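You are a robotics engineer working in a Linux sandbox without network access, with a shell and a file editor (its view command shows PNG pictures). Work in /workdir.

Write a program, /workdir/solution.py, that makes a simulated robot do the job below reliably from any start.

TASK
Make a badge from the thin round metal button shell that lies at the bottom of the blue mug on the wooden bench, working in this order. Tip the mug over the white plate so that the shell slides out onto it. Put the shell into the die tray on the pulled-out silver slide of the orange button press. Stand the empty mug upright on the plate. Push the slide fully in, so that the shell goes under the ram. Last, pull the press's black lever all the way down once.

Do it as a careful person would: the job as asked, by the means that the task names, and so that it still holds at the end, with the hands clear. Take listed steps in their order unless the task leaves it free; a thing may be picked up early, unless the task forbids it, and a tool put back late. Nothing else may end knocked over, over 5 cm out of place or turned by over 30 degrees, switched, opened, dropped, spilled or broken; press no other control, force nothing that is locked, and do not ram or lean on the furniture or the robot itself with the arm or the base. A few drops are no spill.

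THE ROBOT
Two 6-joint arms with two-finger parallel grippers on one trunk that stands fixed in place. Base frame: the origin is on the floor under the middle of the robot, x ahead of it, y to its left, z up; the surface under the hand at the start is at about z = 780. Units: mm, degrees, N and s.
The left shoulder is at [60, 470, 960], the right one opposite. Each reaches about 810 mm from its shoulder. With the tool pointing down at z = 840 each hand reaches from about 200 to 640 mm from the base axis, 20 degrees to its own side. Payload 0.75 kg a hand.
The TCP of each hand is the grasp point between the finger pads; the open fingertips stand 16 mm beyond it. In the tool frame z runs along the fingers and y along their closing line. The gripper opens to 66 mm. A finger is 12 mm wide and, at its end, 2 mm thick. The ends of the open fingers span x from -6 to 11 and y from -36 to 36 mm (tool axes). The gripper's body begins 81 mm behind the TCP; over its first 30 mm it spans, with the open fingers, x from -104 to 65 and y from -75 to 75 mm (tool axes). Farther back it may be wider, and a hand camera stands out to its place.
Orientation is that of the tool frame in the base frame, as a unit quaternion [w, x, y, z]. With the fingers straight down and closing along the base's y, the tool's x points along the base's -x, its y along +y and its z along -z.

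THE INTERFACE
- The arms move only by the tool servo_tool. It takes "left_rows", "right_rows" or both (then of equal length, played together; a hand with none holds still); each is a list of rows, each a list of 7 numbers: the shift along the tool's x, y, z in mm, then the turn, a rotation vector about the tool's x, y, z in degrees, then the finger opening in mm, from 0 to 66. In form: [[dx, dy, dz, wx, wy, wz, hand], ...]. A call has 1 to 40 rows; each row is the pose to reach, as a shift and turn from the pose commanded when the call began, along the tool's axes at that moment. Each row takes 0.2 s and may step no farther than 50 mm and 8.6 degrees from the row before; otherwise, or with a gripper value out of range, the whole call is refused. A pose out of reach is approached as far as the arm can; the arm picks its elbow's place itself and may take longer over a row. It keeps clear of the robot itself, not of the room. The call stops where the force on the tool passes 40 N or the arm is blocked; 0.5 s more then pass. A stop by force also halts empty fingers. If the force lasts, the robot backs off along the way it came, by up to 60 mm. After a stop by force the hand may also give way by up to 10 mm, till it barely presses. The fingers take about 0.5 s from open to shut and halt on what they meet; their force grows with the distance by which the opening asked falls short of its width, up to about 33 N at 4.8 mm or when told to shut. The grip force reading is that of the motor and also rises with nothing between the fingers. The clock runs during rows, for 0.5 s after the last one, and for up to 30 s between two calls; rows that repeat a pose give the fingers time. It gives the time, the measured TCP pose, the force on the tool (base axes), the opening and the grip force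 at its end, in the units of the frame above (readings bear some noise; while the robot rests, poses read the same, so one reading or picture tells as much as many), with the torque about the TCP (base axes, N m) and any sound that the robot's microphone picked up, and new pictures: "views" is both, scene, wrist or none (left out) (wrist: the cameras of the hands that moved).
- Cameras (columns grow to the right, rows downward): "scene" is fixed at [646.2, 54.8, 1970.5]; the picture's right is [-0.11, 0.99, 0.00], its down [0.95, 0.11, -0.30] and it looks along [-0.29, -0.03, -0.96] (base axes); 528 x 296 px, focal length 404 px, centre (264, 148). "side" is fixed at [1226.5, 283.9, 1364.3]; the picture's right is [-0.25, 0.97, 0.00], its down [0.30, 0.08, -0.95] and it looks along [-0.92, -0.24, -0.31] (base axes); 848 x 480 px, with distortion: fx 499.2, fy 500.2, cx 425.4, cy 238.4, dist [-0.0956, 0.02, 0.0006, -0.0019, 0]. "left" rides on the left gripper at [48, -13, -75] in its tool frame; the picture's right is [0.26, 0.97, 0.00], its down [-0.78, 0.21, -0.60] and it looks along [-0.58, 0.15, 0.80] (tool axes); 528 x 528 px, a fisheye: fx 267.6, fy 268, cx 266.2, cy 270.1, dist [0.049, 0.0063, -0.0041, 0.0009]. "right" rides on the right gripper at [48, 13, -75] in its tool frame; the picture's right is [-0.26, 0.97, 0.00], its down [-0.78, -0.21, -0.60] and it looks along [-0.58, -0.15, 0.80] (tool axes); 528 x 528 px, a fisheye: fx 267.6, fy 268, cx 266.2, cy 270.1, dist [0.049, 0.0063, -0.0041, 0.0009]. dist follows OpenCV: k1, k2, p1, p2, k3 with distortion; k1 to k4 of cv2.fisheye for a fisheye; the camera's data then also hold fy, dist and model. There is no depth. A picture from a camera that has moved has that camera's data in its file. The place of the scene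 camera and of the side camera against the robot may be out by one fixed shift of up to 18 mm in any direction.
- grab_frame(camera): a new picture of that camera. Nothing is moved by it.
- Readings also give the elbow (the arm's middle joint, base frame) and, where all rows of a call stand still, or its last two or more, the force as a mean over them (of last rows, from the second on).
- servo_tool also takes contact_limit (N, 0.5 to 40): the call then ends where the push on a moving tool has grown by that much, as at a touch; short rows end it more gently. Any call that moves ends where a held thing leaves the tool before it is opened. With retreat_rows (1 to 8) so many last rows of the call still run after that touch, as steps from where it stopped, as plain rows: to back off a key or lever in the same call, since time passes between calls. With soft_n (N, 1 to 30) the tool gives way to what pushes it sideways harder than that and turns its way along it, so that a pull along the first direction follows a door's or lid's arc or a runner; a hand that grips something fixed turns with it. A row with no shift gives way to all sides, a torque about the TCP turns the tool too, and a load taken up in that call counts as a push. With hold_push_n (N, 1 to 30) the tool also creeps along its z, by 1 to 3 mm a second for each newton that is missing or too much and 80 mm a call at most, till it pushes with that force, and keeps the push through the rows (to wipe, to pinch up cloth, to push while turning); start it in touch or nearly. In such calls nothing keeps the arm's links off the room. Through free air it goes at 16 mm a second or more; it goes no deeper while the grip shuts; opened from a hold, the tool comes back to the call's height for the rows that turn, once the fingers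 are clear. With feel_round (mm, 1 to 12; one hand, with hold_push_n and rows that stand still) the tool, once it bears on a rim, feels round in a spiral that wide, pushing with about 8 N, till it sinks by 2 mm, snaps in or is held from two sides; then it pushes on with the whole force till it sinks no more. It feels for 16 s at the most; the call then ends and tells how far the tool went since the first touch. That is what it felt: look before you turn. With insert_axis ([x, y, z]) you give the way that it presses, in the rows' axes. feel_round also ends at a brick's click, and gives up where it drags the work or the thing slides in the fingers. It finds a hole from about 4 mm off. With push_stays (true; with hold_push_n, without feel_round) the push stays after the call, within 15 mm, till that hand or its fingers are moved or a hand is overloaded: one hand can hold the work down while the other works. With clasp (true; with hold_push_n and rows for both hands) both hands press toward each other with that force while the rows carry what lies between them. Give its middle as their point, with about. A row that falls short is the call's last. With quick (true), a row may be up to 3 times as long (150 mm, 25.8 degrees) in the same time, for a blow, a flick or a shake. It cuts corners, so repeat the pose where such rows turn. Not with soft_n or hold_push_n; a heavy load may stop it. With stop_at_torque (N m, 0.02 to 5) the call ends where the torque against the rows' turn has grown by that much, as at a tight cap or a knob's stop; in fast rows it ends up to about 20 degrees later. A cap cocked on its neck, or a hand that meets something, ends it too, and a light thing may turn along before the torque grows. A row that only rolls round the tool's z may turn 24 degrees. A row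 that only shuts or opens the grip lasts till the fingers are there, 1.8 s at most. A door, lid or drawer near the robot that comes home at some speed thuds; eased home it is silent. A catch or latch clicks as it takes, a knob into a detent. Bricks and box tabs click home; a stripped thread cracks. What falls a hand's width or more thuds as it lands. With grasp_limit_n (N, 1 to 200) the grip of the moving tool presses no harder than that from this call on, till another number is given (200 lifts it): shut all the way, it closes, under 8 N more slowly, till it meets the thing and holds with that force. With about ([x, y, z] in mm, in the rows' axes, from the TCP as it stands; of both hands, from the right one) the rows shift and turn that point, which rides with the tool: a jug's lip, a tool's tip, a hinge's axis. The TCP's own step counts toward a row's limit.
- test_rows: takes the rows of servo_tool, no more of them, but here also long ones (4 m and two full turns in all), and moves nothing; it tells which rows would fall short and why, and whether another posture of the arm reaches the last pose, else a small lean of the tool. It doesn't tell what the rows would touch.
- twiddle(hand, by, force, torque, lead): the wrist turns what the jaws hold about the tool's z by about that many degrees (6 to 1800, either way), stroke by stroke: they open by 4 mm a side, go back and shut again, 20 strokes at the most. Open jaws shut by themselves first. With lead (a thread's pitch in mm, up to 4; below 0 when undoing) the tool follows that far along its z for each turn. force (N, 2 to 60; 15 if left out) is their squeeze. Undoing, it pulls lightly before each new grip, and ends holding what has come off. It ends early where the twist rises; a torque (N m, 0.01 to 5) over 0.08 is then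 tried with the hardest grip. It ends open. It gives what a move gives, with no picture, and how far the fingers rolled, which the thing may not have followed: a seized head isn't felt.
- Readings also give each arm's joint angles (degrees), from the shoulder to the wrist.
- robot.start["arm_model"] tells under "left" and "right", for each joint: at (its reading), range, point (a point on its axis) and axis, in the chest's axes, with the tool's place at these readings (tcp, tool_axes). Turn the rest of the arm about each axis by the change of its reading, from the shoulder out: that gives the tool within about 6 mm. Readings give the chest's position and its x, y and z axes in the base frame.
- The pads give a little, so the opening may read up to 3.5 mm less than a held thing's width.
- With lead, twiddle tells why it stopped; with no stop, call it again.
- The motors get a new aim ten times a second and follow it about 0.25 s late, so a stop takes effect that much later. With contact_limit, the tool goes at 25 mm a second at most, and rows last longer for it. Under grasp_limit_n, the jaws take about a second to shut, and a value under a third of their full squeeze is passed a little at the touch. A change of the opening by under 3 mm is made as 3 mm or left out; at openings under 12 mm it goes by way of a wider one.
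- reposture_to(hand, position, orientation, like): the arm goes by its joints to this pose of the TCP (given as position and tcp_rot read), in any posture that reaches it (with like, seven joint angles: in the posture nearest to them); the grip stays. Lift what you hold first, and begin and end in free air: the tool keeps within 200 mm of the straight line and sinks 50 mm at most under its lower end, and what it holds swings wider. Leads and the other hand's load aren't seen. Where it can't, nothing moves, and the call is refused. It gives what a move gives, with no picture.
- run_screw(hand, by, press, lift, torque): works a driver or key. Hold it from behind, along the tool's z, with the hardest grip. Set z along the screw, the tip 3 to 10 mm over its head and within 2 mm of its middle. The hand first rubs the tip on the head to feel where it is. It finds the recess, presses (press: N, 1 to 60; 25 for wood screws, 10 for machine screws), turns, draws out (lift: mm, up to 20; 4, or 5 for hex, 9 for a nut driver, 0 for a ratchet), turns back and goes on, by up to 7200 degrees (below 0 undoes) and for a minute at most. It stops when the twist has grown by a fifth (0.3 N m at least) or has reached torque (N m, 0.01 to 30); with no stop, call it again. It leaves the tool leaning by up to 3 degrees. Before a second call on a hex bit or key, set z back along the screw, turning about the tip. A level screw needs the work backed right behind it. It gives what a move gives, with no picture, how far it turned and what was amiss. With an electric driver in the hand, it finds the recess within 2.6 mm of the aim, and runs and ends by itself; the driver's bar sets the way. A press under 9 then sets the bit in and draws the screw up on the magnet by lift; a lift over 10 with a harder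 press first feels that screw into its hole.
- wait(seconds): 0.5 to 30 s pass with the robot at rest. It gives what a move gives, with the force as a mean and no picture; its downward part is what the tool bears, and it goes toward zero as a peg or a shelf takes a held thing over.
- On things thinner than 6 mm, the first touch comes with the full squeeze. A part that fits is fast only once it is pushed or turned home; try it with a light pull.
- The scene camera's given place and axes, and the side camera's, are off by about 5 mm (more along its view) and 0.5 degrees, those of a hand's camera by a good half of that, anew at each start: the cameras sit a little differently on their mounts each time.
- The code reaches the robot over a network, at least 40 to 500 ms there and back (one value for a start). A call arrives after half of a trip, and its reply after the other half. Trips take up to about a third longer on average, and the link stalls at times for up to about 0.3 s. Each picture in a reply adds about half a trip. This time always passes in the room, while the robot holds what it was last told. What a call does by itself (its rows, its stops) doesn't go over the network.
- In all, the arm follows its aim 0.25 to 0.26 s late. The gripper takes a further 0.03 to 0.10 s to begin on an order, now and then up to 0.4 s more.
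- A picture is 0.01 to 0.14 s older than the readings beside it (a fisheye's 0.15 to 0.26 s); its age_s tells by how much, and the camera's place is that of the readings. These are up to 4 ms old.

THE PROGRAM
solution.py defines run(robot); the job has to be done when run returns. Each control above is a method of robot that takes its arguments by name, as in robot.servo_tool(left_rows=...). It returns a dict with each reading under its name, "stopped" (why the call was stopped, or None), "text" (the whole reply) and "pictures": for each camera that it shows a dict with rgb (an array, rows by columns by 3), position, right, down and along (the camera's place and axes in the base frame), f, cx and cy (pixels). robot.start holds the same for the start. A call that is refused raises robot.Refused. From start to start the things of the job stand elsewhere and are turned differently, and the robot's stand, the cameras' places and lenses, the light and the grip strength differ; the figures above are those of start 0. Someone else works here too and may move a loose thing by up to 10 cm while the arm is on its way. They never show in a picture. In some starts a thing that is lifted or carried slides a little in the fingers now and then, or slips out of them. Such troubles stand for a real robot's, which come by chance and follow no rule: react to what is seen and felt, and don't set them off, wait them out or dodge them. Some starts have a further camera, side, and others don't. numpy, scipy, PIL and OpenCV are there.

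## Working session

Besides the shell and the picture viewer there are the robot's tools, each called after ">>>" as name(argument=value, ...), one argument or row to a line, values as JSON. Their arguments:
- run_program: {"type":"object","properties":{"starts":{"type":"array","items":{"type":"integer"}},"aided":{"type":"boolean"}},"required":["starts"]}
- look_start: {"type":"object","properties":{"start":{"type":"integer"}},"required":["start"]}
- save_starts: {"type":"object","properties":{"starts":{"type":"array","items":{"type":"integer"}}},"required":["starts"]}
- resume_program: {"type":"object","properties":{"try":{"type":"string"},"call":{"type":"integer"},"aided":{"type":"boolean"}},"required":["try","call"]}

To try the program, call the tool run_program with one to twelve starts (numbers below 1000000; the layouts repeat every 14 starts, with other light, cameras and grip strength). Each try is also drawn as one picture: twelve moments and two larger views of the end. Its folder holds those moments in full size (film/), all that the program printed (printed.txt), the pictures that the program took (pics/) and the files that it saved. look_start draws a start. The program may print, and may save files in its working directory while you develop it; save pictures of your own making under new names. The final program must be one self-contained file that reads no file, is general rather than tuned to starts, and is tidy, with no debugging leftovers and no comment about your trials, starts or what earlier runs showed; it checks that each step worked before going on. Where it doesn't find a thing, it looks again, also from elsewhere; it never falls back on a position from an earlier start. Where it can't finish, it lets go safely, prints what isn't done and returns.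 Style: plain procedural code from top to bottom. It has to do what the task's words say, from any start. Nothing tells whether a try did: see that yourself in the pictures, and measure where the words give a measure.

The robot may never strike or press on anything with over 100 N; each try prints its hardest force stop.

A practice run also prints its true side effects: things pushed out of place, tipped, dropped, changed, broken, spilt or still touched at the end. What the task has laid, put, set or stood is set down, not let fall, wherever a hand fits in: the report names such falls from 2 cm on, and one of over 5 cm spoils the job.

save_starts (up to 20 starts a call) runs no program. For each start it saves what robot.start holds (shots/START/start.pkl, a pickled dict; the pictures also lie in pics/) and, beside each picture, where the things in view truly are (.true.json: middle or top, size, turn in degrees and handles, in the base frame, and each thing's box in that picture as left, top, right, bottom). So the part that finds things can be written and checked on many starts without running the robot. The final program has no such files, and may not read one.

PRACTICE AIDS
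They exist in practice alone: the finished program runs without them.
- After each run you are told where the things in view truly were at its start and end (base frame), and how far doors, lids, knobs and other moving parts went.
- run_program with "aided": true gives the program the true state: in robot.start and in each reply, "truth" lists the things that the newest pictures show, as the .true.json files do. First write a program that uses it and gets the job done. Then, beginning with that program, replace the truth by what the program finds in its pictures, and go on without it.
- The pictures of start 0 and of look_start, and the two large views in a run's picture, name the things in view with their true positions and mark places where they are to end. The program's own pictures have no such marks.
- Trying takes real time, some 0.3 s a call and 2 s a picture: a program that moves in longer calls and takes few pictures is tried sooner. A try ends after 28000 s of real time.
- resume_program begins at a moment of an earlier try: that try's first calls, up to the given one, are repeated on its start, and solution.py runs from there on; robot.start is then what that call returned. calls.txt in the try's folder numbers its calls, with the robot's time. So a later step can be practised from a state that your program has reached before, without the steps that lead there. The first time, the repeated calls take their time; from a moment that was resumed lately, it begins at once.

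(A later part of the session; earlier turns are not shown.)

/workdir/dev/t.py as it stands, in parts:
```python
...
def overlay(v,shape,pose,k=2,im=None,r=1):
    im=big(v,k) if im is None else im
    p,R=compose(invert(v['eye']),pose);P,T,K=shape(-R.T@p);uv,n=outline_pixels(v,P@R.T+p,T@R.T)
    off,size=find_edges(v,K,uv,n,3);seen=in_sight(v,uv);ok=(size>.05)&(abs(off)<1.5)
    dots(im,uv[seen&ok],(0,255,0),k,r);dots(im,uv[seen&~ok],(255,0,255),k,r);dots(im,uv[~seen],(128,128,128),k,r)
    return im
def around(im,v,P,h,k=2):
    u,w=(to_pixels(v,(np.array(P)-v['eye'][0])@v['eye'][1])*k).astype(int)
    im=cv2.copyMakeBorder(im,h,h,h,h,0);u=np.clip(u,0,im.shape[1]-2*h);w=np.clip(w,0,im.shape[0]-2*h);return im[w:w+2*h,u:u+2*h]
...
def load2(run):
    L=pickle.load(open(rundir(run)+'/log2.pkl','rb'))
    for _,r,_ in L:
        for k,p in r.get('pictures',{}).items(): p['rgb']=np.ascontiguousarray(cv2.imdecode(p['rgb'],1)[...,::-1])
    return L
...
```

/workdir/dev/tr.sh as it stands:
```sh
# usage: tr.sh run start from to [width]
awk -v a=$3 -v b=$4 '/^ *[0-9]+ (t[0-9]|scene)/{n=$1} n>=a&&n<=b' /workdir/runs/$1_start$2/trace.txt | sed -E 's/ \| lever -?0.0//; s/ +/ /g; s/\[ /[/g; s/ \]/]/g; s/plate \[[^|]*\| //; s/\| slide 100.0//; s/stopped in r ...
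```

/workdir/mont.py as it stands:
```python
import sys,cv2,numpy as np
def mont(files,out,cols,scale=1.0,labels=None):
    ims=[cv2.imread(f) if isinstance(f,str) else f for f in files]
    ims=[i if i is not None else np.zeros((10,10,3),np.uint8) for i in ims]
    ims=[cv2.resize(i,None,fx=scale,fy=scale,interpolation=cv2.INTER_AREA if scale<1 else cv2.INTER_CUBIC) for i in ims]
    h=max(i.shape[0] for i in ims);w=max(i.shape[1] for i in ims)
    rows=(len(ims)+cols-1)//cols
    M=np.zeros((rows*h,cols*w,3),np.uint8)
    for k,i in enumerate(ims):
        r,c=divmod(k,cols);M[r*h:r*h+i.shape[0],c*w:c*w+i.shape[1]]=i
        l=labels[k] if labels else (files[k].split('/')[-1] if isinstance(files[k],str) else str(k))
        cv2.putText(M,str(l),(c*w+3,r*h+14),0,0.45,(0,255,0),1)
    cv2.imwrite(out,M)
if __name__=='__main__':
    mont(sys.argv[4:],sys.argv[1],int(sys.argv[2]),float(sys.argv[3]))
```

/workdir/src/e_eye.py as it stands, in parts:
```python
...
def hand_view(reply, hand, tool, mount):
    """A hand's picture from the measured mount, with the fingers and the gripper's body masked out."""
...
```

>>> run_program(
  starts=[40001,40002,40003,40004,40005,40006,40007,40008,40009,40010,40011,40012],
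)

```text
start 40001: the program ran to its end; ended at 200 s after 112 calls; force stops 1, the hardest at 40 N; side effects: none; picture: runs/018_start40001/film.png
truly, at the start (base frame, mm): mug middle [520.0, 248.0, 827.0], turned 90.0 degrees; dinner plate middle [470.0, 3.0, 792.0], turned 77.0 degrees; button shell middle [520.0, 230.0, 790.0], turned 90.0 degrees; button press die slide inside top [600.0, -250.0, 807.0], turned -90.0 degrees; button press die slide middle [591.0, -250.0, 808.0], slid to 100.0 (shut 0.0, open 100.0); button press lever middle [682.0, -250.0, 1065.0], turned to -0.0 degrees (shut 0.0, open 48.0)
truly, at the end (base frame, mm): mug middle [475.0, 10.0, 834.0], turned 75.0 degrees; dinner plate middle [470.0, 3.0, 792.0], turned 77.0 degrees; button shell middle [702.0, -247.0, 810.0], turned -148.0 degrees; button press die slide inside top [700.0, -250.0, 807.0], turned -90.0 degrees; button press die slide middle [691.0, -250.0, 808.0], slid to 0.0 (shut 0.0, open 100.0); button press lever middle [682.0, -250.0, 1065.0], turned to -0.0 degrees (shut 0.0, open 48.0); pencil middle [661.0, 214.0, 783.0], turned -52.0 degrees; button press ram middle [700.0, -250.0, 874.0], slid to 0.0 (shut 0.0, open 35.0); pencil middle [693.0, 214.0, 783.0], turned 89.0 degrees; button press middle [675.0, -250.0, 875.0], turned -90.0 degrees; cupboard key middle [680.0, 357.0, 782.0], turned 180.0 degrees; pencil middle [732.0, 214.0, 783.0], turned 95.0 degrees; pencil middle [763.0, 214.0, 783.0], turned 82.0 degrees; block eraser middle [670.0, -420.0, 785.0], turned 100.0 degrees
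truly, parts that move: button press die slide slides from 0 (shut) to 100 (open) mm: 100 at the start, -0 to 100 on the way, 0 at the end; button press lever turns from 0 (shut) to 48 (open) degrees: -0 at the start, -0 to 43.9 on the way, -0 at the end; button press ram slides from 0 (shut) to 35 (open) mm: 0 at the start, 0 to 30.4 on the way, 0 at the end; label printer power button slides from 0 (shut) to 3 (open) mm: -0 at the start, -0 to -0 on the way, -0 at the end; electric pencil sharpener shavings drawer slides from 0 (shut) to 55 (open) mm: 0 at the start, 0 to 0 on the way, 0 at the end
The badge is pressed.

start 40002: the program ran to its end; ended at 219 s after 112 calls; force stops 1, the hardest at 40 N; side effects: none; picture: runs/018_start40002/film.png
truly, at the start (base frame, mm): mug middle [520.0, 298.0, 827.0], turned 90.0 degrees; dinner plate middle [461.0, 37.0, 792.0], turned 177.0 degrees; button shell middle [520.0, 280.0, 790.0], turned 90.0 degrees; button press die slide inside top [600.0, -200.0, 807.0], turned -90.0 degrees; button press die slide middle [591.0, -200.0, 808.0], slid to 100.0 (shut 0.0, open 100.0); button press lever middle [682.0, -200.0, 1065.0], turned to -0.0 degrees (shut 0.0, open 48.0)
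truly, at the end (base frame, mm): mug middle [462.0, 51.0, 834.0], turned 61.0 degrees; dinner plate middle [461.0, 37.0, 792.0], turned 177.0 degrees; button shell middle [703.0, -199.0, 810.0], turned 166.0 degrees; button press die slide inside top [700.0, -200.0, 807.0], turned -90.0 degrees; button press die slide middle [691.0, -200.0, 808.0], slid to 0.0 (shut 0.0, open 100.0); button press lever middle [682.0, -200.0, 1065.0], turned to -0.0 degrees (shut 0.0, open 48.0); pencil middle [661.0, 264.0, 783.0], turned -52.0 degrees; button press ram middle [700.0, -200.0, 874.0], slid to 0.0 (shut 0.0, open 35.0); pencil middle [693.0, 264.0, 783.0], turned 89.0 degrees; button press middle [675.0, -200.0, 875.0], turned -90.0 degrees; cupboard key middle [680.0, 407.0, 782.0], turned 180.0 degrees; pencil middle [732.0, 264.0, 783.0], turned 95.0 degrees; pencil middle [763.0, 264.0, 783.0], turned 82.0 degrees; block eraser middle [670.0, -370.0, 785.0], turned 100.0 degrees
truly, parts that move: button press die slide slides from 0 (shut) to 100 (open) mm: 100 at the start, -0 to 100 on the way, 0 at the end; button press lever turns from 0 (shut) to 48 (open) degrees: -0 at the start, -0 to 43.9 on the way, -0 at the end; button press ram slides from 0 (shut) to 35 (open) mm: 0 at the start, 0 to 30.4 on the way, 0 at the end; label printer power button slides from 0 (shut) to 3 (open) mm: -0 at the start, -0 to -0 on the way, -0 at the end; electric pencil sharpener shavings drawer slides from 0 (shut) to 55 (open) mm: 0 at the start, 0 to 0 on the way, 0 at the end
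The badge is pressed.

start 40003: the program ran to its end; ended at 229 s after 122 calls; force stops 0; side effects: none; picture: runs/018_start40003/film.png
truly, at the start (base frame, mm): mug middle [470.0, 248.0, 827.0], turned 90.0 degrees; dinner plate middle [430.0, -12.0, 792.0], turned -84.0 degrees; button shell middle [470.0, 230.0, 790.0], turned 90.0 degrees; button press die slide inside top [550.0, -250.0, 807.0], turned -90.0 degrees; button press die slide middle [541.0, -250.0, 808.0], slid to 100.0 (shut 0.0, open 100.0); button press lever middle [632.0, -250.0, 1065.0], turned to -0.0 degrees (shut 0.0, open 48.0)
truly, at the end (base frame, mm): mug middle [441.0, 1.0, 834.0], turned 86.0 degrees; dinner plate middle [430.0, -12.0, 792.0], turned -84.0 degrees; button shell middle [651.0, -248.0, 810.0], turned -66.0 degrees; button press die slide inside top [650.0, -250.0, 807.0], turned -90.0 degrees; button press die slide middle [641.0, -250.0, 808.0], slid to 0.0 (shut 0.0, open 100.0); button press lever middle [632.0, -250.0, 1065.0], turned to -0.0 degrees (shut 0.0, open 48.0); pencil middle [611.0, 214.0, 783.0], turned -52.0 degrees; button press ram middle [650.0, -250.0, 874.0], slid to 0.0 (shut 0.0, open 35.0); pencil middle [643.0, 214.0, 783.0], turned 89.0 degrees; button press middle [625.0, -250.0, 875.0], turned -90.0 degrees; cupboard key middle [630.0, 357.0, 782.0], turned 180.0 degrees; pencil middle [682.0, 214.0, 783.0], turned 95.0 degrees; pencil middle [713.0, 214.0, 783.0], turned 82.0 degrees; block eraser middle [620.0, -420.0, 785.0], turned 100.0 degrees; pocket calculator middle [660.0, 440.0, 785.0], turned -86.0 degrees
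truly, parts that move: button press die slide slides from 0 (shut) to 100 (open) mm: 100 at the start, -0 to 100 on the way, 0 at the end; button press lever turns from 0 (shut) to 48 (open) degrees: -0 at the start, -0 to 43.9 on the way, -0 at the end; button press ram slides from 0 (shut) to 35 (open) mm: 0 at the start, 0 to 30.4 on the way, 0 at the end; label printer power button slides from 0 (shut) to 3 (open) mm: -0 at the start, -0 to -0 on the way, -0 at the end; electric pencil sharpener shavings drawer slides from 0 (shut) to 55 (open) mm: 0 at the start, 0 to 0 on the way, 0 at the end
The badge is pressed.

start 40004: the program ran to its end; ended at 281 s after 147 calls; force stops 1, the hardest at 40 N; side effects: none; picture: runs/018_start40004/film.png
truly, at the start (base frame, mm): mug middle [470.0, 248.0, 827.0], turned 90.0 degrees; dinner plate middle [437.0, -31.0, 792.0], turned -93.0 degrees; button shell middle [470.0, 230.0, 790.0], turned 90.0 degrees; button press die slide inside top [550.0, -250.0, 807.0], turned -90.0 degrees; button press die slide middle [541.0, -250.0, 808.0], slid to 100.0 (shut 0.0, open 100.0); button press lever middle [632.0, -250.0, 1065.0], turned to -0.0 degrees (shut 0.0, open 48.0)
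truly, at the end (base frame, mm): mug middle [433.0, -12.0, 834.0], turned 62.0 degrees; dinner plate middle [437.0, -30.0, 792.0], turned -93.0 degrees; button shell middle [650.0, -249.0, 810.0], turned -155.0 degrees; button press die slide inside top [648.0, -250.0, 807.0], turned -90.0 degrees; button press die slide middle [639.0, -250.0, 808.0], slid to 0.0 (shut 0.0, open 100.0); button press lever middle [630.0, -250.0, 1065.0], turned to -0.0 degrees (shut 0.0, open 48.0); pencil middle [611.0, 214.0, 783.0], turned -52.0 degrees; button press ram middle [648.0, -250.0, 874.0], slid to 0.0 (shut 0.0, open 35.0); pencil middle [643.0, 214.0, 783.0], turned 89.0 degrees; button press middle [623.0, -250.0, 875.0], turned -90.0 degrees; pencil middle [682.0, 214.0, 783.0], turned 95.0 degrees; cupboard key middle [630.0, 357.0, 782.0], turned 180.0 degrees; pencil middle [713.0, 214.0, 783.0], turned 82.0 degrees; block eraser middle [620.0, -420.0, 785.0], turned 100.0 degrees; pocket calculator middle [660.0, 440.0, 785.0], turned -86.0 degrees
truly, parts that move: button press die slide slides from 0 (shut) to 100 (open) mm: 100 at the start, -0 to 100 on the way, 0 at the end; button press lever turns from 0 (shut) to 48 (open) degrees: -0 at the start, -0 to 43.9 on the way, -0 at the end; button press ram slides from 0 (shut) to 35 (open) mm: 0 at the start, 0 to 30.5 on the way, 0 at the end; label printer power button slides from 0 (shut) to 3 (open) mm: -0 at the start, -0 to -0 on the way, -0 at the end; electric pencil sharpener shavings drawer slides from 0 (shut) to 55 (open) mm: 0 at the start, 0 to 0 on the way, 0 at the end
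The badge is pressed.

start 40005: the program ran to its end; ended at 213 s after 114 calls; force stops 1, the hardest at 40 N; side effects: none; picture: runs/018_start40005/film.png
truly, at the start (base frame, mm): mug middle [520.0, 298.0, 827.0], turned 90.0 degrees; dinner plate middle [506.0, 74.0, 792.0], turned -89.0 degrees; button shell middle [520.0, 280.0, 790.0], turned 90.0 degrees; button press die slide inside top [600.0, -200.0, 807.0], turned -90.0 degrees; button press die slide middle [591.0, -200.0, 808.0], slid to 100.0 (shut 0.0, open 100.0); button press lever middle [682.0, -200.0, 1065.0], turned to -0.0 degrees (shut 0.0, open 48.0)
truly, at the end (base frame, mm): mug middle [498.0, 86.0, 834.0], turned 71.0 degrees; dinner plate middle [506.0, 74.0, 792.0], turned -89.0 degrees; button shell middle [702.0, -199.0, 810.0], turned -134.0 degrees; button press die slide inside top [700.0, -200.0, 807.0], turned -90.0 degrees; button press die slide middle [691.0, -200.0, 808.0], slid to 0.0 (shut 0.0, open 100.0); button press lever middle [682.0, -200.0, 1065.0], turned to -0.0 degrees (shut 0.0, open 48.0); pencil middle [661.0, 264.0, 783.0], turned -52.0 degrees; button press ram middle [700.0, -200.0, 874.0], slid to 0.0 (shut 0.0, open 35.0); pencil middle [693.0, 264.0, 783.0], turned 89.0 degrees; cupboard key middle [680.0, 407.0, 782.0], turned 180.0 degrees; button press middle [675.0, -200.0, 875.0], turned -90.0 degrees; pencil middle [732.0, 264.0, 783.0], turned 95.0 degrees; pencil middle [763.0, 264.0, 783.0], turned 82.0 degrees; pocket calculator middle [710.0, 490.0, 785.0], turned -86.0 degrees; block eraser middle [670.0, -370.0, 785.0], turned 100.0 degrees
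truly, parts that move: button press die slide slides from 0 (shut) to 100 (open) mm: 100 at the start, -0 to 100 on the way, 0 at the end; button press lever turns from 0 (shut) to 48 (open) degrees: -0 at the start, -0 to 43.9 on the way, -0 at the end; button press ram slides from 0 (shut) to 35 (open) mm: 0 at the start, 0 to 30.4 on the way, 0 at the end; label printer power button slides from 0 (shut) to 3 (open) mm: -0 at the start, -0 to -0 on the way, -0 at the end; electric pencil sharpener shavings drawer slides from 0 (shut) to 55 (open) mm: 0 at the start, 0 to 0 on the way, 0 at the end
The badge is pressed.

start 40006: the program ran to its end; ended at 215 s after 112 calls; force stops 0; side effects: none; picture: runs/018_start40006/film.png
truly, at the start (base frame, mm): mug middle [470.0, 198.0, 827.0], turned 90.0 degrees; dinner plate middle [421.0, -66.0, 792.0], turned 172.0 degrees; button shell middle [470.0, 180.0, 790.0], turned 90.0 degrees; button press die slide inside top [550.0, -300.0, 807.0], turned -90.0 degrees; button press die slide middle [541.0, -300.0, 808.0], slid to 100.0 (shut 0.0, open 100.0); button press lever middle [632.0, -300.0, 1065.0], turned to -0.0 degrees (shut 0.0, open 48.0)
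truly, at the end (base frame, mm): mug middle [429.0, -54.0, 834.0], turned 72.0 degrees; dinner plate middle [421.0, -66.0, 792.0], turned 172.0 degrees; button shell middle [652.0, -300.0, 810.0], turned -53.0 degrees; button press die slide inside top [650.0, -300.0, 807.0], turned -90.0 degrees; button press die slide middle [641.0, -300.0, 808.0], slid to 0.0 (shut 0.0, open 100.0); button press lever middle [632.0, -300.0, 1065.0], turned to -0.0 degrees (shut 0.0, open 48.0); pencil middle [611.0, 164.0, 783.0], turned -52.0 degrees; button press ram middle [650.0, -300.0, 874.0], slid to 0.0 (shut 0.0, open 35.0); pencil middle [643.0, 164.0, 783.0], turned 89.0 degrees; button press middle [625.0, -300.0, 875.0], turned -90.0 degrees; cupboard key middle [630.0, 307.0, 782.0], turned 180.0 degrees; pencil middle [682.0, 164.0, 783.0], turned 95.0 degrees; pencil middle [713.0, 164.0, 783.0], turned 82.0 degrees; pocket calculator middle [660.0, 390.0, 785.0], turned -86.0 degrees; block eraser middle [620.0, -470.0, 785.0], turned 100.0 degrees
truly, parts that move: button press die slide slides from 0 (shut) to 100 (open) mm: 100 at the start, -0 to 100 on the way, 0 at the end; button press lever turns from 0 (shut) to 48 (open) degrees: -0 at the start, -0 to 43.9 on the way, -0 at the end; button press ram slides from 0 (shut) to 35 (open) mm: 0 at the start, 0 to 30.5 on the way, 0 at the end; label printer power button slides from 0 (shut) to 3 (open) mm: -0 at the start, -0 to -0 on the way, -0 at the end; electric pencil sharpener shavings drawer slides from 0 (shut) to 55 (open) mm: 0 at the start, 0 to 0 on the way, 0 at the end
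The badge is pressed.

start 40007: the program ran to its end; ended at 213 s after 116 calls; force stops 1, the hardest at 40 N; side effects: none; picture: runs/018_start40007/film.png
truly, at the start (base frame, mm): mug middle [470.0, 248.0, 827.0], turned 90.0 degrees; dinner plate middle [424.0, 5.0, 792.0], turned 84.0 degrees; button shell middle [470.0, 230.0, 790.0], turned 90.0 degrees; button press die slide inside top [550.0, -250.0, 807.0], turned -90.0 degrees; button press die slide middle [541.0, -250.0, 808.0], slid to 100.0 (shut 0.0, open 100.0); button press lever middle [632.0, -250.0, 1065.0], turned to -0.0 degrees (shut 0.0, open 48.0)
truly, at the end (base frame, mm): mug middle [430.0, 6.0, 834.0], turned 49.0 degrees; dinner plate middle [424.0, 5.0, 792.0], turned 84.0 degrees; button shell middle [653.0, -248.0, 810.0], turned -155.0 degrees; button press die slide inside top [650.0, -250.0, 807.0], turned -90.0 degrees; button press die slide middle [641.0, -250.0, 808.0], slid to 0.0 (shut 0.0, open 100.0); button press lever middle [632.0, -250.0, 1065.0], turned to -0.0 degrees (shut 0.0, open 48.0); pencil middle [611.0, 214.0, 783.0], turned -52.0 degrees; button press ram middle [650.0, -250.0, 874.0], slid to 0.0 (shut 0.0, open 35.0); pencil middle [643.0, 214.0, 783.0], turned 89.0 degrees; button press middle [625.0, -250.0, 875.0], turned -90.0 degrees; cupboard key middle [630.0, 357.0, 782.0], turned 180.0 degrees; pencil middle [682.0, 214.0, 783.0], turned 95.0 degrees; pencil middle [713.0, 214.0, 783.0], turned 82.0 degrees; block eraser middle [620.0, -420.0, 785.0], turned 100.0 degrees
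truly, parts that move: button press die slide slides from 0 (shut) to 100 (open) mm: 100 at the start, -0 to 100 on the way, 0 at the end; button press lever turns from 0 (shut) to 48 (open) degrees: -0 at the start, -0 to 43.9 on the way, -0 at the end; button press ram slides from 0 (shut) to 35 (open) mm: 0 at the start, 0 to 30.5 on the way, 0 at the end; label printer power button slides from 0 (shut) to 3 (open) mm: -0 at the start, -0 to -0 on the way, -0 at the end; label printer print button slides from 0 (shut) to 3 (open) mm: -0 at the start, -0 to -0 on the way, -0 at the end; electric pencil sharpener shavings drawer slides from 0 (shut) to 55 (open) mm: 0 at the start, 0 to 0 on the way, 0 at the end
The badge is pressed.

start 40008: the program ran to its end; ended at 237 s after 119 calls; force stops 1, the hardest at 40 N; side effects: none; picture: runs/018_start40008/film.png
truly, at the start (base frame, mm): mug middle [570.0, 248.0, 827.0], turned 90.0 degrees; dinner plate middle [543.0, -7.0, 792.0], turned -97.0 degrees; button shell middle [570.0, 230.0, 790.0], turned 90.0 degrees; button press die slide inside top [650.0, -250.0, 807.0], turned -90.0 degrees; button press die slide middle [641.0, -250.0, 808.0], slid to 100.0 (shut 0.0, open 100.0); button press lever middle [732.0, -250.0, 1065.0], turned to -0.0 degrees (shut 0.0, open 48.0)
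truly, at the end (base frame, mm): mug middle [542.0, 10.0, 834.0], turned 67.0 degrees; dinner plate middle [543.0, -7.0, 792.0], turned -97.0 degrees; button shell middle [751.0, -250.0, 810.0], turned -126.0 degrees; button press die slide inside top [750.0, -250.0, 807.0], turned -90.0 degrees; button press die slide middle [741.0, -250.0, 808.0], slid to 0.0 (shut 0.0, open 100.0); button press lever middle [732.0, -250.0, 1065.0], turned to -0.0 degrees (shut 0.0, open 48.0); pencil middle [711.0, 214.0, 783.0], turned -52.0 degrees; button press ram middle [750.0, -250.0, 874.0], slid to 0.0 (shut 0.0, open 35.0); pencil middle [743.0, 214.0, 783.0], turned 89.0 degrees; button press middle [725.0, -250.0, 875.0], turned -90.0 degrees; cupboard key middle [730.0, 357.0, 782.0], turned 180.0 degrees; pencil middle [782.0, 214.0, 783.0], turned 95.0 degrees; pencil middle [813.0, 214.0, 783.0], turned 82.0 degrees; block eraser middle [720.0, -420.0, 785.0], turned 100.0 degrees; pocket calculator middle [760.0, 440.0, 785.0], turned -86.0 degrees
truly, parts that move: button press die slide slides from 0 (shut) to 100 (open) mm: 100 at the start, -0 to 100 on the way, 0 at the end; button press lever turns from 0 (shut) to 48 (open) degrees: -0 at the start, -0 to 43.9 on the way, -0 at the end; button press ram slides from 0 (shut) to 35 (open) mm: 0 at the start, 0 to 30.4 on the way, 0 at the end; label printer power button slides from 0 (shut) to 3 (open) mm: -0 at the start, -0 to -0 on the way, -0 at the end; electric pencil sharpener shavings drawer slides from 0 (shut) to 55 (open) mm: 0 at the start, 0 to 0 on the way, 0 at the end
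The badge is pressed.

start 40009: the program ran to its end; ended at 226 s after 122 calls; force stops 1, the hardest at 40 N; side effects: none; picture: runs/018_start40009/film.png
truly, at the start (base frame, mm): mug middle [520.0, 248.0, 827.0], turned 90.0 degrees; dinner plate middle [482.0, 10.0, 792.0], turned 7.0 degrees; button shell middle [520.0, 230.0, 790.0], turned 90.0 degrees; button press die slide inside top [600.0, -250.0, 807.0], turned -90.0 degrees; button press die slide middle [591.0, -250.0, 808.0], slid to 100.0 (shut 0.0, open 100.0); button press lever middle [682.0, -250.0, 1065.0], turned to -0.0 degrees (shut 0.0, open 48.0)
truly, at the end (base frame, mm): mug middle [485.0, 30.0, 834.0], turned 71.0 degrees; dinner plate middle [482.0, 10.0, 792.0], turned 7.0 degrees; button shell middle [700.0, -248.0, 810.0], turned -93.0 degrees; button press die slide inside top [700.0, -250.0, 807.0], turned -90.0 degrees; button press die slide middle [691.0, -250.0, 808.0], slid to 0.0 (shut 0.0, open 100.0); button press lever middle [682.0, -250.0, 1065.0], turned to -0.0 degrees (shut 0.0, open 48.0); pencil middle [661.0, 214.0, 783.0], turned -52.0 degrees; button press ram middle [700.0, -250.0, 874.0], slid to 0.0 (shut 0.0, open 35.0); pencil middle [693.0, 214.0, 783.0], turned 89.0 degrees; cupboard key middle [680.0, 357.0, 782.0], turned 180.0 degrees; button press middle [675.0, -250.0, 875.0], turned -90.0 degrees; pencil middle [732.0, 214.0, 783.0], turned 95.0 degrees; pencil middle [763.0, 214.0, 783.0], turned 82.0 degrees; pocket calculator middle [710.0, 440.0, 785.0], turned -86.0 degrees; block eraser middle [670.0, -420.0, 785.0], turned 100.0 degrees
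truly, parts that move: button press die slide slides from 0 (shut) to 100 (open) mm: 100 at the start, -0 to 100 on the way, 0 at the end; button press lever turns from 0 (shut) to 48 (open) degrees: -0 at the start, -0 to 43.9 on the way, -0 at the end; button press ram slides from 0 (shut) to 35 (open) mm: 0 at the start, 0 to 30.4 on the way, 0 at the end; label printer print button slides from 0 (shut) to 3 (open) mm: -0 at the start, -0 to -0 on the way, -0 at the end; label printer power button slides from 0 (shut) to 3 (open) mm: -0 at the start, -0 to -0 on the way, -0 at the end; electric pencil sharpener shavings drawer slides from 0 (shut) to 55 (open) mm: 0 at the start, 0 to 0 on the way, 0 at the end
The badge is pressed.

start 40010: the program ran to its end; ended at 229 s after 119 calls; force stops 1, the hardest at 40 N; side effects: none; picture: runs/018_start40010/film.png
truly, at the start (base frame, mm): mug middle [570.0, 248.0, 827.0], turned 90.0 degrees; dinner plate middle [532.0, 34.0, 792.0], turned 175.0 degrees; button shell middle [570.0, 230.0, 790.0], turned 90.0 degrees; button press die slide inside top [650.0, -250.0, 807.0], turned -90.0 degrees; button press die slide middle [641.0, -250.0, 808.0], slid to 100.0 (shut 0.0, open 100.0); button press lever middle [732.0, -250.0, 1065.0], turned to -0.0 degrees (shut 0.0, open 48.0)
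truly, at the end (base frame, mm): mug middle [532.0, 46.0, 834.0], turned 88.0 degrees; dinner plate middle [532.0, 34.0, 792.0], turned 175.0 degrees; button shell middle [751.0, -251.0, 810.0], turned -92.0 degrees; button press die slide inside top [750.0, -250.0, 807.0], turned -90.0 degrees; button press die slide middle [741.0, -250.0, 808.0], slid to 0.0 (shut 0.0, open 100.0); button press lever middle [732.0, -250.0, 1065.0], turned to -0.0 degrees (shut 0.0, open 48.0); pencil middle [711.0, 214.0, 783.0], turned -52.0 degrees; button press ram middle [750.0, -250.0, 874.0], slid to 0.0 (shut 0.0, open 35.0); pencil middle [743.0, 214.0, 783.0], turned 89.0 degrees; cupboard key middle [730.0, 357.0, 782.0], turned 180.0 degrees; button press middle [725.0, -250.0, 875.0], turned -90.0 degrees; pencil middle [782.0, 214.0, 783.0], turned 95.0 degrees; pencil middle [813.0, 214.0, 783.0], turned 82.0 degrees; pocket calculator middle [760.0, 440.0, 785.0], turned -86.0 degrees; block eraser middle [720.0, -420.0, 785.0], turned 100.0 degrees
truly, parts that move: button press die slide slides from 0 (shut) to 100 (open) mm: 100 at the start, -0 to 100 on the way, 0 at the end; button press lever turns from 0 (shut) to 48 (open) degrees: -0 at the start, -0 to 43.9 on the way, -0 at the end; button press ram slides from 0 (shut) to 35 (open) mm: 0 at the start, 0 to 30.4 on the way, 0 at the end; label printer power button slides from 0 (shut) to 3 (open) mm: -0 at the start, -0 to -0 on the way, -0 at the end; electric pencil sharpener shavings drawer slides from 0 (shut) to 55 (open) mm: 0 at the start, 0 to 0 on the way, 0 at the end
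The badge is pressed.

start 40011: the program ran to its end; ended at 244 s after 122 calls; force stops 1, the hardest at 40 N; side effects: none; picture: runs/018_start40011/film.png
truly, at the start (base frame, mm): mug middle [470.0, 298.0, 827.0], turned 90.0 degrees; dinner plate middle [445.0, 57.0, 792.0], turned 5.0 degrees; button shell middle [470.0, 280.0, 790.0], turned 90.0 degrees; button press die slide inside top [550.0, -200.0, 807.0], turned -90.0 degrees; button press die slide middle [541.0, -200.0, 808.0], slid to 100.0 (shut 0.0, open 100.0); button press lever middle [632.0, -200.0, 1065.0], turned to -0.0 degrees (shut 0.0, open 48.0)
truly, at the end (base frame, mm): mug middle [439.0, 68.0, 834.0], turned 66.0 degrees; dinner plate middle [445.0, 57.0, 792.0], turned 5.0 degrees; button shell middle [651.0, -198.0, 810.0], turned -129.0 degrees; button press die slide inside top [650.0, -200.0, 807.0], turned -90.0 degrees; button press die slide middle [641.0, -200.0, 808.0], slid to 0.0 (shut 0.0, open 100.0); button press lever middle [632.0, -200.0, 1065.0], turned to -0.0 degrees (shut 0.0, open 48.0); pencil middle [611.0, 264.0, 783.0], turned -52.0 degrees; button press ram middle [650.0, -200.0, 874.0], slid to 0.0 (shut 0.0, open 35.0); pencil middle [643.0, 264.0, 783.0], turned 89.0 degrees; button press middle [625.0, -200.0, 875.0], turned -90.0 degrees; cupboard key middle [630.0, 407.0, 782.0], turned 180.0 degrees; pencil middle [682.0, 264.0, 783.0], turned 95.0 degrees; pencil middle [713.0, 264.0, 783.0], turned 82.0 degrees; pocket calculator middle [660.0, 490.0, 785.0], turned -86.0 degrees; block eraser middle [620.0, -370.0, 785.0], turned 100.0 degrees
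truly, parts that move: button press die slide slides from 0 (shut) to 100 (open) mm: 100 at the start, -0 to 100 on the way, 0 at the end; button press lever turns from 0 (shut) to 48 (open) degrees: -0 at the start, -0 to 43.9 on the way, -0 at the end; button press ram slides from 0 (shut) to 35 (open) mm: 0 at the start, 0 to 30.5 on the way, 0 at the end; label printer power button slides from 0 (shut) to 3 (open) mm: -0 at the start, -0 to -0 on the way, -0 at the end; electric pencil sharpener shavings drawer slides from 0 (shut) to 55 (open) mm: 0 at the start, 0 to 0 on the way, 0 at the end
The badge is pressed.

start 40012: the program ran to its end; ended at 243 s after 111 calls; force stops 0; side effects: none; picture: runs/018_start40012/film.png
truly, at the start (base frame, mm): mug middle [470.0, 248.0, 827.0], turned 90.0 degrees; dinner plate middle [422.0, 12.0, 792.0], turned -3.0 degrees; button shell middle [470.0, 230.0, 790.0], turned 90.0 degrees; button press die slide inside top [550.0, -250.0, 807.0], turned -90.0 degrees; button press die slide middle [541.0, -250.0, 808.0], slid to 100.0 (shut 0.0, open 100.0); button press lever middle [632.0, -250.0, 1065.0], turned to -0.0 degrees (shut 0.0, open 48.0)
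truly, at the end (base frame, mm): mug middle [429.0, 25.0, 834.0], turned 75.0 degrees; dinner plate middle [422.0, 12.0, 792.0], turned -3.0 degrees; button shell middle [652.0, -249.0, 810.0], turned -136.0 degrees; button press die slide inside top [650.0, -250.0, 807.0], turned -90.0 degrees; button press die slide middle [641.0, -250.0, 808.0], slid to 0.0 (shut 0.0, open 100.0); button press lever middle [632.0, -250.0, 1065.0], turned to -0.0 degrees (shut 0.0, open 48.0); pencil middle [611.0, 214.0, 783.0], turned -52.0 degrees; button press ram middle [650.0, -250.0, 874.0], slid to 0.0 (shut 0.0, open 35.0); pencil middle [643.0, 214.0, 783.0], turned 89.0 degrees; button press middle [625.0, -250.0, 875.0], turned -90.0 degrees; cupboard key middle [630.0, 357.0, 782.0], turned 180.0 degrees; pencil middle [682.0, 214.0, 783.0], turned 95.0 degrees; pencil middle [713.0, 214.0, 783.0], turned 82.0 degrees; block eraser middle [620.0, -420.0, 785.0], turned 100.0 degrees; pocket calculator middle [660.0, 440.0, 785.0], turned -86.0 degrees
truly, parts that move: button press die slide slides from 0 (shut) to 100 (open) mm: 100 at the start, -0 to 100 on the way, 0 at the end; button press lever turns from 0 (shut) to 48 (open) degrees: -0 at the start, -0 to 43.9 on the way, -0 at the end; button press ram slides from 0 (shut) to 35 (open) mm: 0 at the start, 0 to 30.5 on the way, 0 at the end; label printer power button slides from 0 (shut) to 3 (open) mm: -0 at the start, -0 to -0 on the way, -0 at the end; electric pencil sharpener shavings drawer slides from 0 (shut) to 55 (open) mm: 0 at the start, 0 to 0 on the way, 0 at the end
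The badge is pressed.
```

```bash
cd /workdir; sh dev/tr.sh 018 40004 54 147 140 | sed -E 's/q\[[^]]*\]//' | grep -v "^ CAL" | awk '!/fit <l s0.00/ || ++k%11<2' | head -130
```

```text
 54 t107 r lay_shell/move [531 -273 892] err [0.1 3.3 6.8] 1d g54.4 F[15 6 -5]  
 55 t108 r lay_shell/move [532 -278 889] err [1.7 -1.4 4.7] 1d g54.4 F[2 1 5]  
 56 t109 r measure_shell/look [532 -278 889] g54.4 F[3 0 6]  
 fit shell s0.93 m0.91 [535.5 -274.9 874.2] n[-1. -1.] yaw 6
 fit press s0.81 m0.83 [554.1 -250.3 807.4] n[-0. 0.] yaw -1
 57 t112 r lay_shell/move [552 -253 848] err [1.4 0.3 -1.4] 0d g54.4 F[-13 -6 4]  
 58 t113 r measure_shell/look [553 -253 848] g54.4 F[-11 -4 5]  
 fit shell s0.92 m0.83 [556. -250.3 832.7] n[0. -0.] yaw 5
 fit press s0.66 m0.68 [555. -250.1 808.7] n[0. 0.] yaw -0
 59 t116 r lay_shell/move [553 -252 844] err [0.4 0.8 2.3] 0d g54.4 F[-7 -2 5]  
 60 t117 r lay_shell/move [553 -251 843] err [0.1 0.9 0.9] 0d g54.4 F[0 2 5]  
 61 t118 r lay_shell/move [553 -253 840] err [-0.1 -0.9 -2.1] 0d g54.4 F[-12 -4 3]  
 62 t119 r lay_shell/move [552 -253 839] err [-0.4 -0.1 -2.4] 0d g54.4 F[10 2 -6]  
 63 t122 r lay_shell/lower [554 -251 826] err [1.5 1.6 3.7] 0d g54.4 F[-2 -2 7]  
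 64 t123 r lay_shell/lower [556 -251 826] err [2.9 1.6 7.3] 1d g54.4 F[0 -1 9]  
 65 t124 r lay_shell/set_grip [557 -251 827] g60.8 F[4 -1 10]  
 66 t126 r lay_shell/move [557 -250 850] err [-0.4 1.2 -1.7] 0d g63.6 F[5 2 -8]  
 67 t128 r lay_shell/move [512 -294 892] err [1.9 0.2 5.1] 1d g63.6 F[16 3 -6]  
 68 t129 r load_press/look [512 -294 892] g63.6 F[15 3 -5]  
 fit press s0.54 m0.83 [556.6 -250.8 806.6] n[-0. 0.] yaw -1
 fit shell_face s1.00 m0.90 [558.2 -248.3 806.9] n[-4. -5.] yaw -1
 INTRAY [1.7 2.3 0.2] tilt 6.9
 69 t132 r take_shell/move [547 -258 867] err [-2.8 -0.3 -2.3] 1d g63.6 F[-12 -4 5]  
 70 t133 r take_shell/look [548 -257 868] g63.6 F[-11 -4 4]  
 fit shell_face s1.00 m0.74 [556.3 -249.2 810.] n[-3. -4.] yaw -3
 71 t136 r take_shell/move [552 -254 835] err [0.9 -0.1 1.8] 0d g63.6 F[-13 -4 4]  
 72 t137 r take_shell/move [551 -254 833] err [-0.2 0. -0.3] 0d g63.6 F[3 1 6]  
 73 t139 r take_shell/lower [558 -254 831] err [5.6 -0. 11.7] 1d g64.6 F[-12 -4 14]  
 74 t141 r take_shell/set_grip [558 -254 828] g53.0 F[-6 -4 10]  
 75 t143 r take_shell/move [558 -256 847] err [-0. -1.4 -26.6] 0d g0.0 F[3 1 1]  stopped in row 3 (right hand): the he
 76 t145 r seek/move [543 -271 944] err [-0.4 -0.9 3.6] 1d g65.6 F[1 1 -10]  
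 77 t148 r travel/move [421 -316 973] err [1. -0.7 3.3] 1d g65.6 F[13 5 -2]  
 78 t148 r seek/look [421 -316 973] g65.6 F[13 5 -2]  
 fit shell s0.39 m0.49 [547.8 -241.9 787.3] n[20. -3.] yaw 2
 fit shell s0.88 m0.87 [570.8 -246.2 812.8] n[-0. -2.] yaw -1
 79 t153 r take_shell/move [567 -253 878] err [0.3 -0.7 1.5] 0d g65.6 F[-13 -5 3]  
 80 t154 r take_shell/look [567 -253 878] g65.6 F[-13 -5 4]  
 fit shell_face s0.99 m0.89 [571.8 -246.9 810.2] n[-3. -3.] yaw -3
 81 t157 r take_shell/move [566 -251 834] err [-0.4 1.1 1.] 0d g65.6 F[-2 -1 4]  
 82 t158 r take_shell/move [567 -252 834] err [-0.1 -0.1 0.8] 0d g65.6 F[-10 -1 5]  
 83 t160 r take_shell/lower [572 -251 830] err [5. -0.2 10.2] 1d g65.2 F[-10 -6 13]  
 84 t162 r take_shell/set_grip [572 -250 828] g54.4 F[-6 -3 8]  
 85 t164 r take_shell/move [570 -252 866] err [-1.9 -1.6 -7.3] 1d g54.4 F[0 0 -9]  
 86 t165 r lay_shell/move [536 -272 885] err [1.6 -0.2 1.4] 1d g54.4 F[15 5 -7]  
 87 t166 r measure_shell/look [536 -272 885] g54.4 F[14 4 -7]  
 fit shell s0.76 m0.85 [540.9 -267.8 867.7] n[4. 3.] yaw -2
 fit press s0.47 m0.50 [555.8 -249.2 806.3] n[-1. -1.] yaw 1
 fit press s0.63 m0.62 [574.7 -248.9 806.3] n[-0. -1.] yaw 1
 88 t171 r lay_shell/move [568 -254 850] err [-0.1 1.7 -0.4] 0d g54.4 F[-13 -4 5]  
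 89 t172 r measure_shell/look [569 -254 850] g54.4 F[-13 -4 5]  
 fit shell s0.90 m0.92 [573.9 -248.9 833.7] n[1. -2.] yaw 1
 fit press s0.54 m0.59 [573.8 -250.7 807.6] n[1. 0.] yaw -1
 90 t174 r lay_shell/move [567 -253 844] err [-0.2 3.6 1.9] 1d g54.4 F[-2 -2 3]  
 91 t176 r lay_shell/move [567 -258 841] err [-0.8 -0.7 -1.1] 1d g54.4 F[-13 -2 3]  
 92 t177 r lay_shell/move [568 -256 842] err [0.7 0.7 0.2] 0d g54.4 F[-2 -1 4]  
 93 t179 r lay_shell/lower [568 -256 828] err [1. 0.5 4.9] 0d g54.4 F[-9 -1 11]  
 94 t181 r lay_shell/lower [569 -255 827] err [1.7 1.5 8.1] 1d g54.4 F[-4 0 12]  
 95 t182 r lay_shell/set_grip [570 -255 828] g59.6 F[-6 0 11]  
 96 t184 r lay_shell/move [570 -257 851] err [-0.2 -1.9 -1.8] 0d g63.6 F[0 0 -10]  
 97 t186 r lay_shell/move [526 -297 891] err [1.6 0.2 2.6] 1d g63.6 F[13 4 -8]  
 98 t187 r load_press/look [526 -297 891] g63.6 F[14 3 -8]  
 fit press s0.42 m0.68 [572.6 -253.5 804.6] n[0. -0.] yaw -2
 fit shell_face s1.00 m0.86 [572.9 -252.4 807.2] n[-2. -1.] yaw -3
 INTRAY [1.6 0.8 2.6] tilt 2.3
 99 t189 l stand_mug/set_grip [488 304 877] g7.8 F[-1 1 -2]  
100 scene bring_over_plate/find_plate
 fit plate s1.00 m1.00 [436.3 -28.5 780.6] n[-0. 0.] yaw 0
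101 t191 l carry_mug/move [487 305 889] err [-0.5 1.2 -2.3] 1d g7.8 F[-2 1 -14]  
102 t195 l carry_mug/move [479 32 881] err [-1.7 0.2 -9.3] 1d g7.8 F[-10 16 1]  
103 t196 l carry_mug/move [479 32 881] err [-2.1 -0.6 -9.8] 1d g7.8 F[8 -14 -7]  
104 t198 l carry_mug/move [481 34 885] err [-0.4 2.2 -5.5] 1d g7.8 F[11 -18 -11]  
105 t198 l measure_mug/look [481 35 885] g7.8 F[10 -17 -12]  
 fit mug s0.00 m0.66 [442.8 -27.8 838.] n[14. -4.] yaw 71 tcp [70. -2. 51.] up [-55. -10. -11.]
106 scene bring_over_plate/find_plate
 fit plate s0.83 m0.84 [436.4 -28.9 780.4] n[-0. 0.] yaw 0
107 t201 l set_mug_down/move [476 35 863] err [-0. 2.2 -0.5] 0d g7.8 F[4 -3 3]  
108 t205 l stand_mug/set_mug_down [462 37 840] err [1.5 -0.8 2.8] 1d g7.8 F[6 -7 3]  
109 t207 l set_mug_down/lower [462 36 840] err [1.3 -1.3 6.6] 1d g7.8 F[0 1 8]  
110 t208 l set_mug_down/lower [461 36 838] err [1.1 -1.2 9.2] 2d g7.8 F[-1 6 8]  
111 t209 l set_mug_down/relax [461 36 838] g7.8 F[-4 7 2]  
112 t211 l set_mug_down/release_mug [462 39 837] err [-0.6 -1.1 -0.7] 0d g26.0 F[8 -15 -10]  
113 t213 l set_mug_down/release_mug [437 53 846] err [-0.2 1.7 -4.3] 1d g25.8 F[9 -13 -9]  
114 t215 l release_mug/move [408 65 863] err [-0.7 1.4 -2.] 0d g49.8 F[7 -10 -10]  
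115 t216 l set_mug_down/look [407 65 863] g49.8 F[7 -10 -10]  
 fit mug s0.74 m0.92 [430.1 -27. 785.] n[-1. -0.] yaw 61
116 t218 l set_mug_down/move [383 77 897] err [0.7 1.4 1.3] 0d g49.8 F[9 -14 -8]  
117 t220 l set_mug_down/move [380 75 953] err [-2.3 -2. 3.2] 0d g49.8 F[7 -14 -6]  
118 t222 l stand_mug/move [362 182 999] err [1.6 -2.8 6.2] 0d g49.8 F[5 -14 -6]  
119 scene stand_mug/find_plate
 fit plate s1.00 m1.00 [436.4 -28.5 780.6] n[-0. 0.] yaw 0
120 t226 r push_slide/move [443 -247 888] err [2.3 -2.3 1.9] 1d g0.4 F[13 10 -4]  
121 t227 r push_slide/look [442 -247 888] g0.4 F[12 8 -5]  
 fit <l s0.33 m0.56 [573.6 -247. 808.7] n[0. -2.] yaw 1
122 t230 r push_slide/move [468 -244 826] err [0.8 2. 1.3] 0d g0.4 F[-9 -6 5]  
123 t231 r push_slide/move [481 -247 817] err [-1.2 -0.7 -0.8] 0d g0.4 F[-11 -5 5]  
124 t232 r push_slide/move [483 -248 817] err [0.7 -2. -0.9] 1d g0.4 F[-9 -7 3]  
125 t233 r push_slide/move [482 -248 818] err [-0.8 -1.3 -0.5] 0d g0.4 F[13 8 -7]  
126 t234 r push_slide/move [482 -247 817] err [0.1 -0.5 -0.9] 0d g0.4 F[-11 -7 5]  
127 t239 r push_slide/ease_slide_home [574 -246 818] err [-0.7 0.2 0.1] 0d g0.2 F[-16 -7 3]  
128 t242 r push_slide/ease_slide_home [581 -246 818] err [-11.3 0.3 0.2] 1d g0.0 F[-2 -1 5]  STOP14 passed its limit 
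129 t244 r push_slide/move [553 -243 831] err [0.1 3.2 -1.5] 1d g0.4 F[16 10 -7]  
130 t246 r push_slide/move [461 -247 968] err [-1.3 -0.9 0.8] 1d g50.2 F[14 8 -2]  
131 t249 r push_slide/move [543 -270 1148] err [-3.5 0.5 -0.7] 0d g50.2 F[-9 -5 -6]  
132 t250 r push_slide/look [543 -270 1149] g50.2 F[-8 -6 -6]  
 fit loaded_press s0.73 m0.92 [556. -240.5 811.4] n[-1. -2.] yaw -1
 fit <l s0.00 m0.92 [556.1 -240.3 811.2] n[-1. -2.] yaw -1
 fit <l s0.00 m0.58 [558.7 -241.4 812.6] n[-2. -2.] yaw -1
133 t252 r pull_lever/move [567 -275 1129] err [0. -1.3 4.3] 0d g50.2 F[-13 -6 -4]  
134 t254 r pull_lever/move [568 -271 1129] err [0.8 2.4 4.1] 1d g50.2 F[1 0 7]  
135 t255 r pull_lever/move [567 -276 1122] err [-0.5 -3.2 -3.] 1d g50.2 F[-6 -4 0]  
136 t256 r pull_lever/move [567 -275 1124] err [-0.2 -1.9 -1.2] 1d g50.2 F[-9 -6 -2]  
137 t258 r pull_lever/move [598 -273 1108] err [0.4 0.7 -0.2] 0d g50.2 F[-14 -6 -4]  
138 t260 r pull_lever/set_grip [599 -272 1108] g21.2 F[-17 -9 1]  
139 t264 r pull_lever [544 -272 1020] err [5.8 0.3 13.] 2d g18.8 F[-3 -2 10]  
140 t267 r pull_lever [537 -272 978] err [3.9 0.3 10.2] 2d g18.4 F[-10 -5 12]  
141 t268 r pull_lever [539 -271 977] err [6. 0.9 21.8] 3d g17.8 F[-12 -6 17]  
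142 t270 r pull_lever [543 -270 976] err [8. 1.3 33.9] 5d g17.2 F[-10 -5 23]  
143 t271 r pull_lever/set_grip [543 -270 975] g17.0 F[-16 -9 21]  
144 t276 r pull_lever [597 -272 1099] err [-1. 1.5 -9.3] 1d g18.2 F[-14 -6 -3]  
145 t277 r pull_lever/set_grip [600 -277 1101] g50.2 F[-10 -6 -6]  
146 t279 r pull_lever/move [560 -274 1134] err [1.3 -0.8 4.4] 1d g50.2 F[15 7 2]  
147 t281 r pull_lever/move [474 -275 1177] err [-1.8 -1.5 1.7] 0d g50.2 F[13 8 6]  
```

```bash
cd /workdir; cat > dev/s5.py <<'E'
exec(open('/workdir/dev/t.py').read())
ims=[]
for run,ns in [x.split(':') for x in sys.argv[1:]]:
  for w,r,c in load2(run):
    if str(c.get('n')) in ns.split(','):
        v=hand_view(r,'right',c['pose'],c['mount'])
        n,p=[(n,p) for n,p,*_ in c['fits'] if 'shell' in n][-1]
        ims.append(around(overlay(v,globals()[n],p,4),v,p[0],260,4))
mont(ims,'m.png',3,.9)
E
python dev/s5.py 18_40004:68,70,80,98; for s in runs/018_start*; do echo -n "$(basename $s) "; grep -B1 INTRAY $s/trace.txt | head -2 | tr '\n' ' ' | sed -E 's/ +/ /g'; echo; done
```

```text
018_start40001  fit shell_face s1.00 m1.00 [ 603.9 -249.7 810.4] n[ 0. -1.] yaw -5 INTRAY [1.5 2.2 3.5] tilt 0.8 
018_start40002  fit shell_face s0.99 m1.00 [ 605.6 -200.4 809.9] n[-0. -1.] yaw -3 INTRAY [2.3 1. 2.9] tilt 0.6 
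018_start40003  fit shell_face s1.00 m0.97 [ 547.9 -248.4 810.4] n[ 0. -1.] yaw -1 INTRAY [-0. 1.2 3.8] tilt 0.8 
018_start40004  fit shell_face s1.00 m0.90 [ 558.2 -248.3 806.9] n[-4. -5.] yaw -1 INTRAY [1.7 2.3 0.2] tilt 6.9 
018_start40005  fit shell_face s1.00 m0.99 [ 603.7 -199.6 810.8] n[ 0. -1.] yaw -0 INTRAY [0.6 0.9 3.8] tilt 0.8 
018_start40006  fit shell_face s1.00 m1.00 [ 554.3 -302.3 810.1] n[-0. -1.] yaw -3 INTRAY [ 1.8 -0.5 3. ] tilt 1.0 
018_start40007  fit shell_face s0.85 m0.99 [ 550.6 -249.8 811.4] n[ 0. -1.] yaw -3 INTRAY [0.6 0.5 4.3] tilt 0.8 
018_start40008  fit shell_face s1.00 m0.99 [ 649. -248.7 811.1] n[-0. -1.] yaw -3 INTRAY [0.5 0.1 3.9] tilt 0.8 
018_start40009  fit shell_face s1.00 m1.00 [ 599.3 -248.4 810.3] n[-0. -1.] yaw -4 INTRAY [-0. 1.8 3. ] tilt 0.6 
018_start40010  fit shell_face s1.00 m1.00 [ 652.6 -250.7 810.3] n[-1. -1.] yaw -4 INTRAY [ 0.1 -0.5 3.2] tilt 0.9 
018_start40011  fit shell_face s0.93 m1.00 [ 556.2 -201.4 810.1] n[-0. -1.] yaw -4 INTRAY [0.6 1.1 3.3] tilt 0.5 
018_start40012  fit shell_face s1.00 m1.00 [ 555.7 -249.8 810. ] n[ 0. -1.] yaw 0 INTRAY [1.8 0.7 3.3] tilt 0.9 
```

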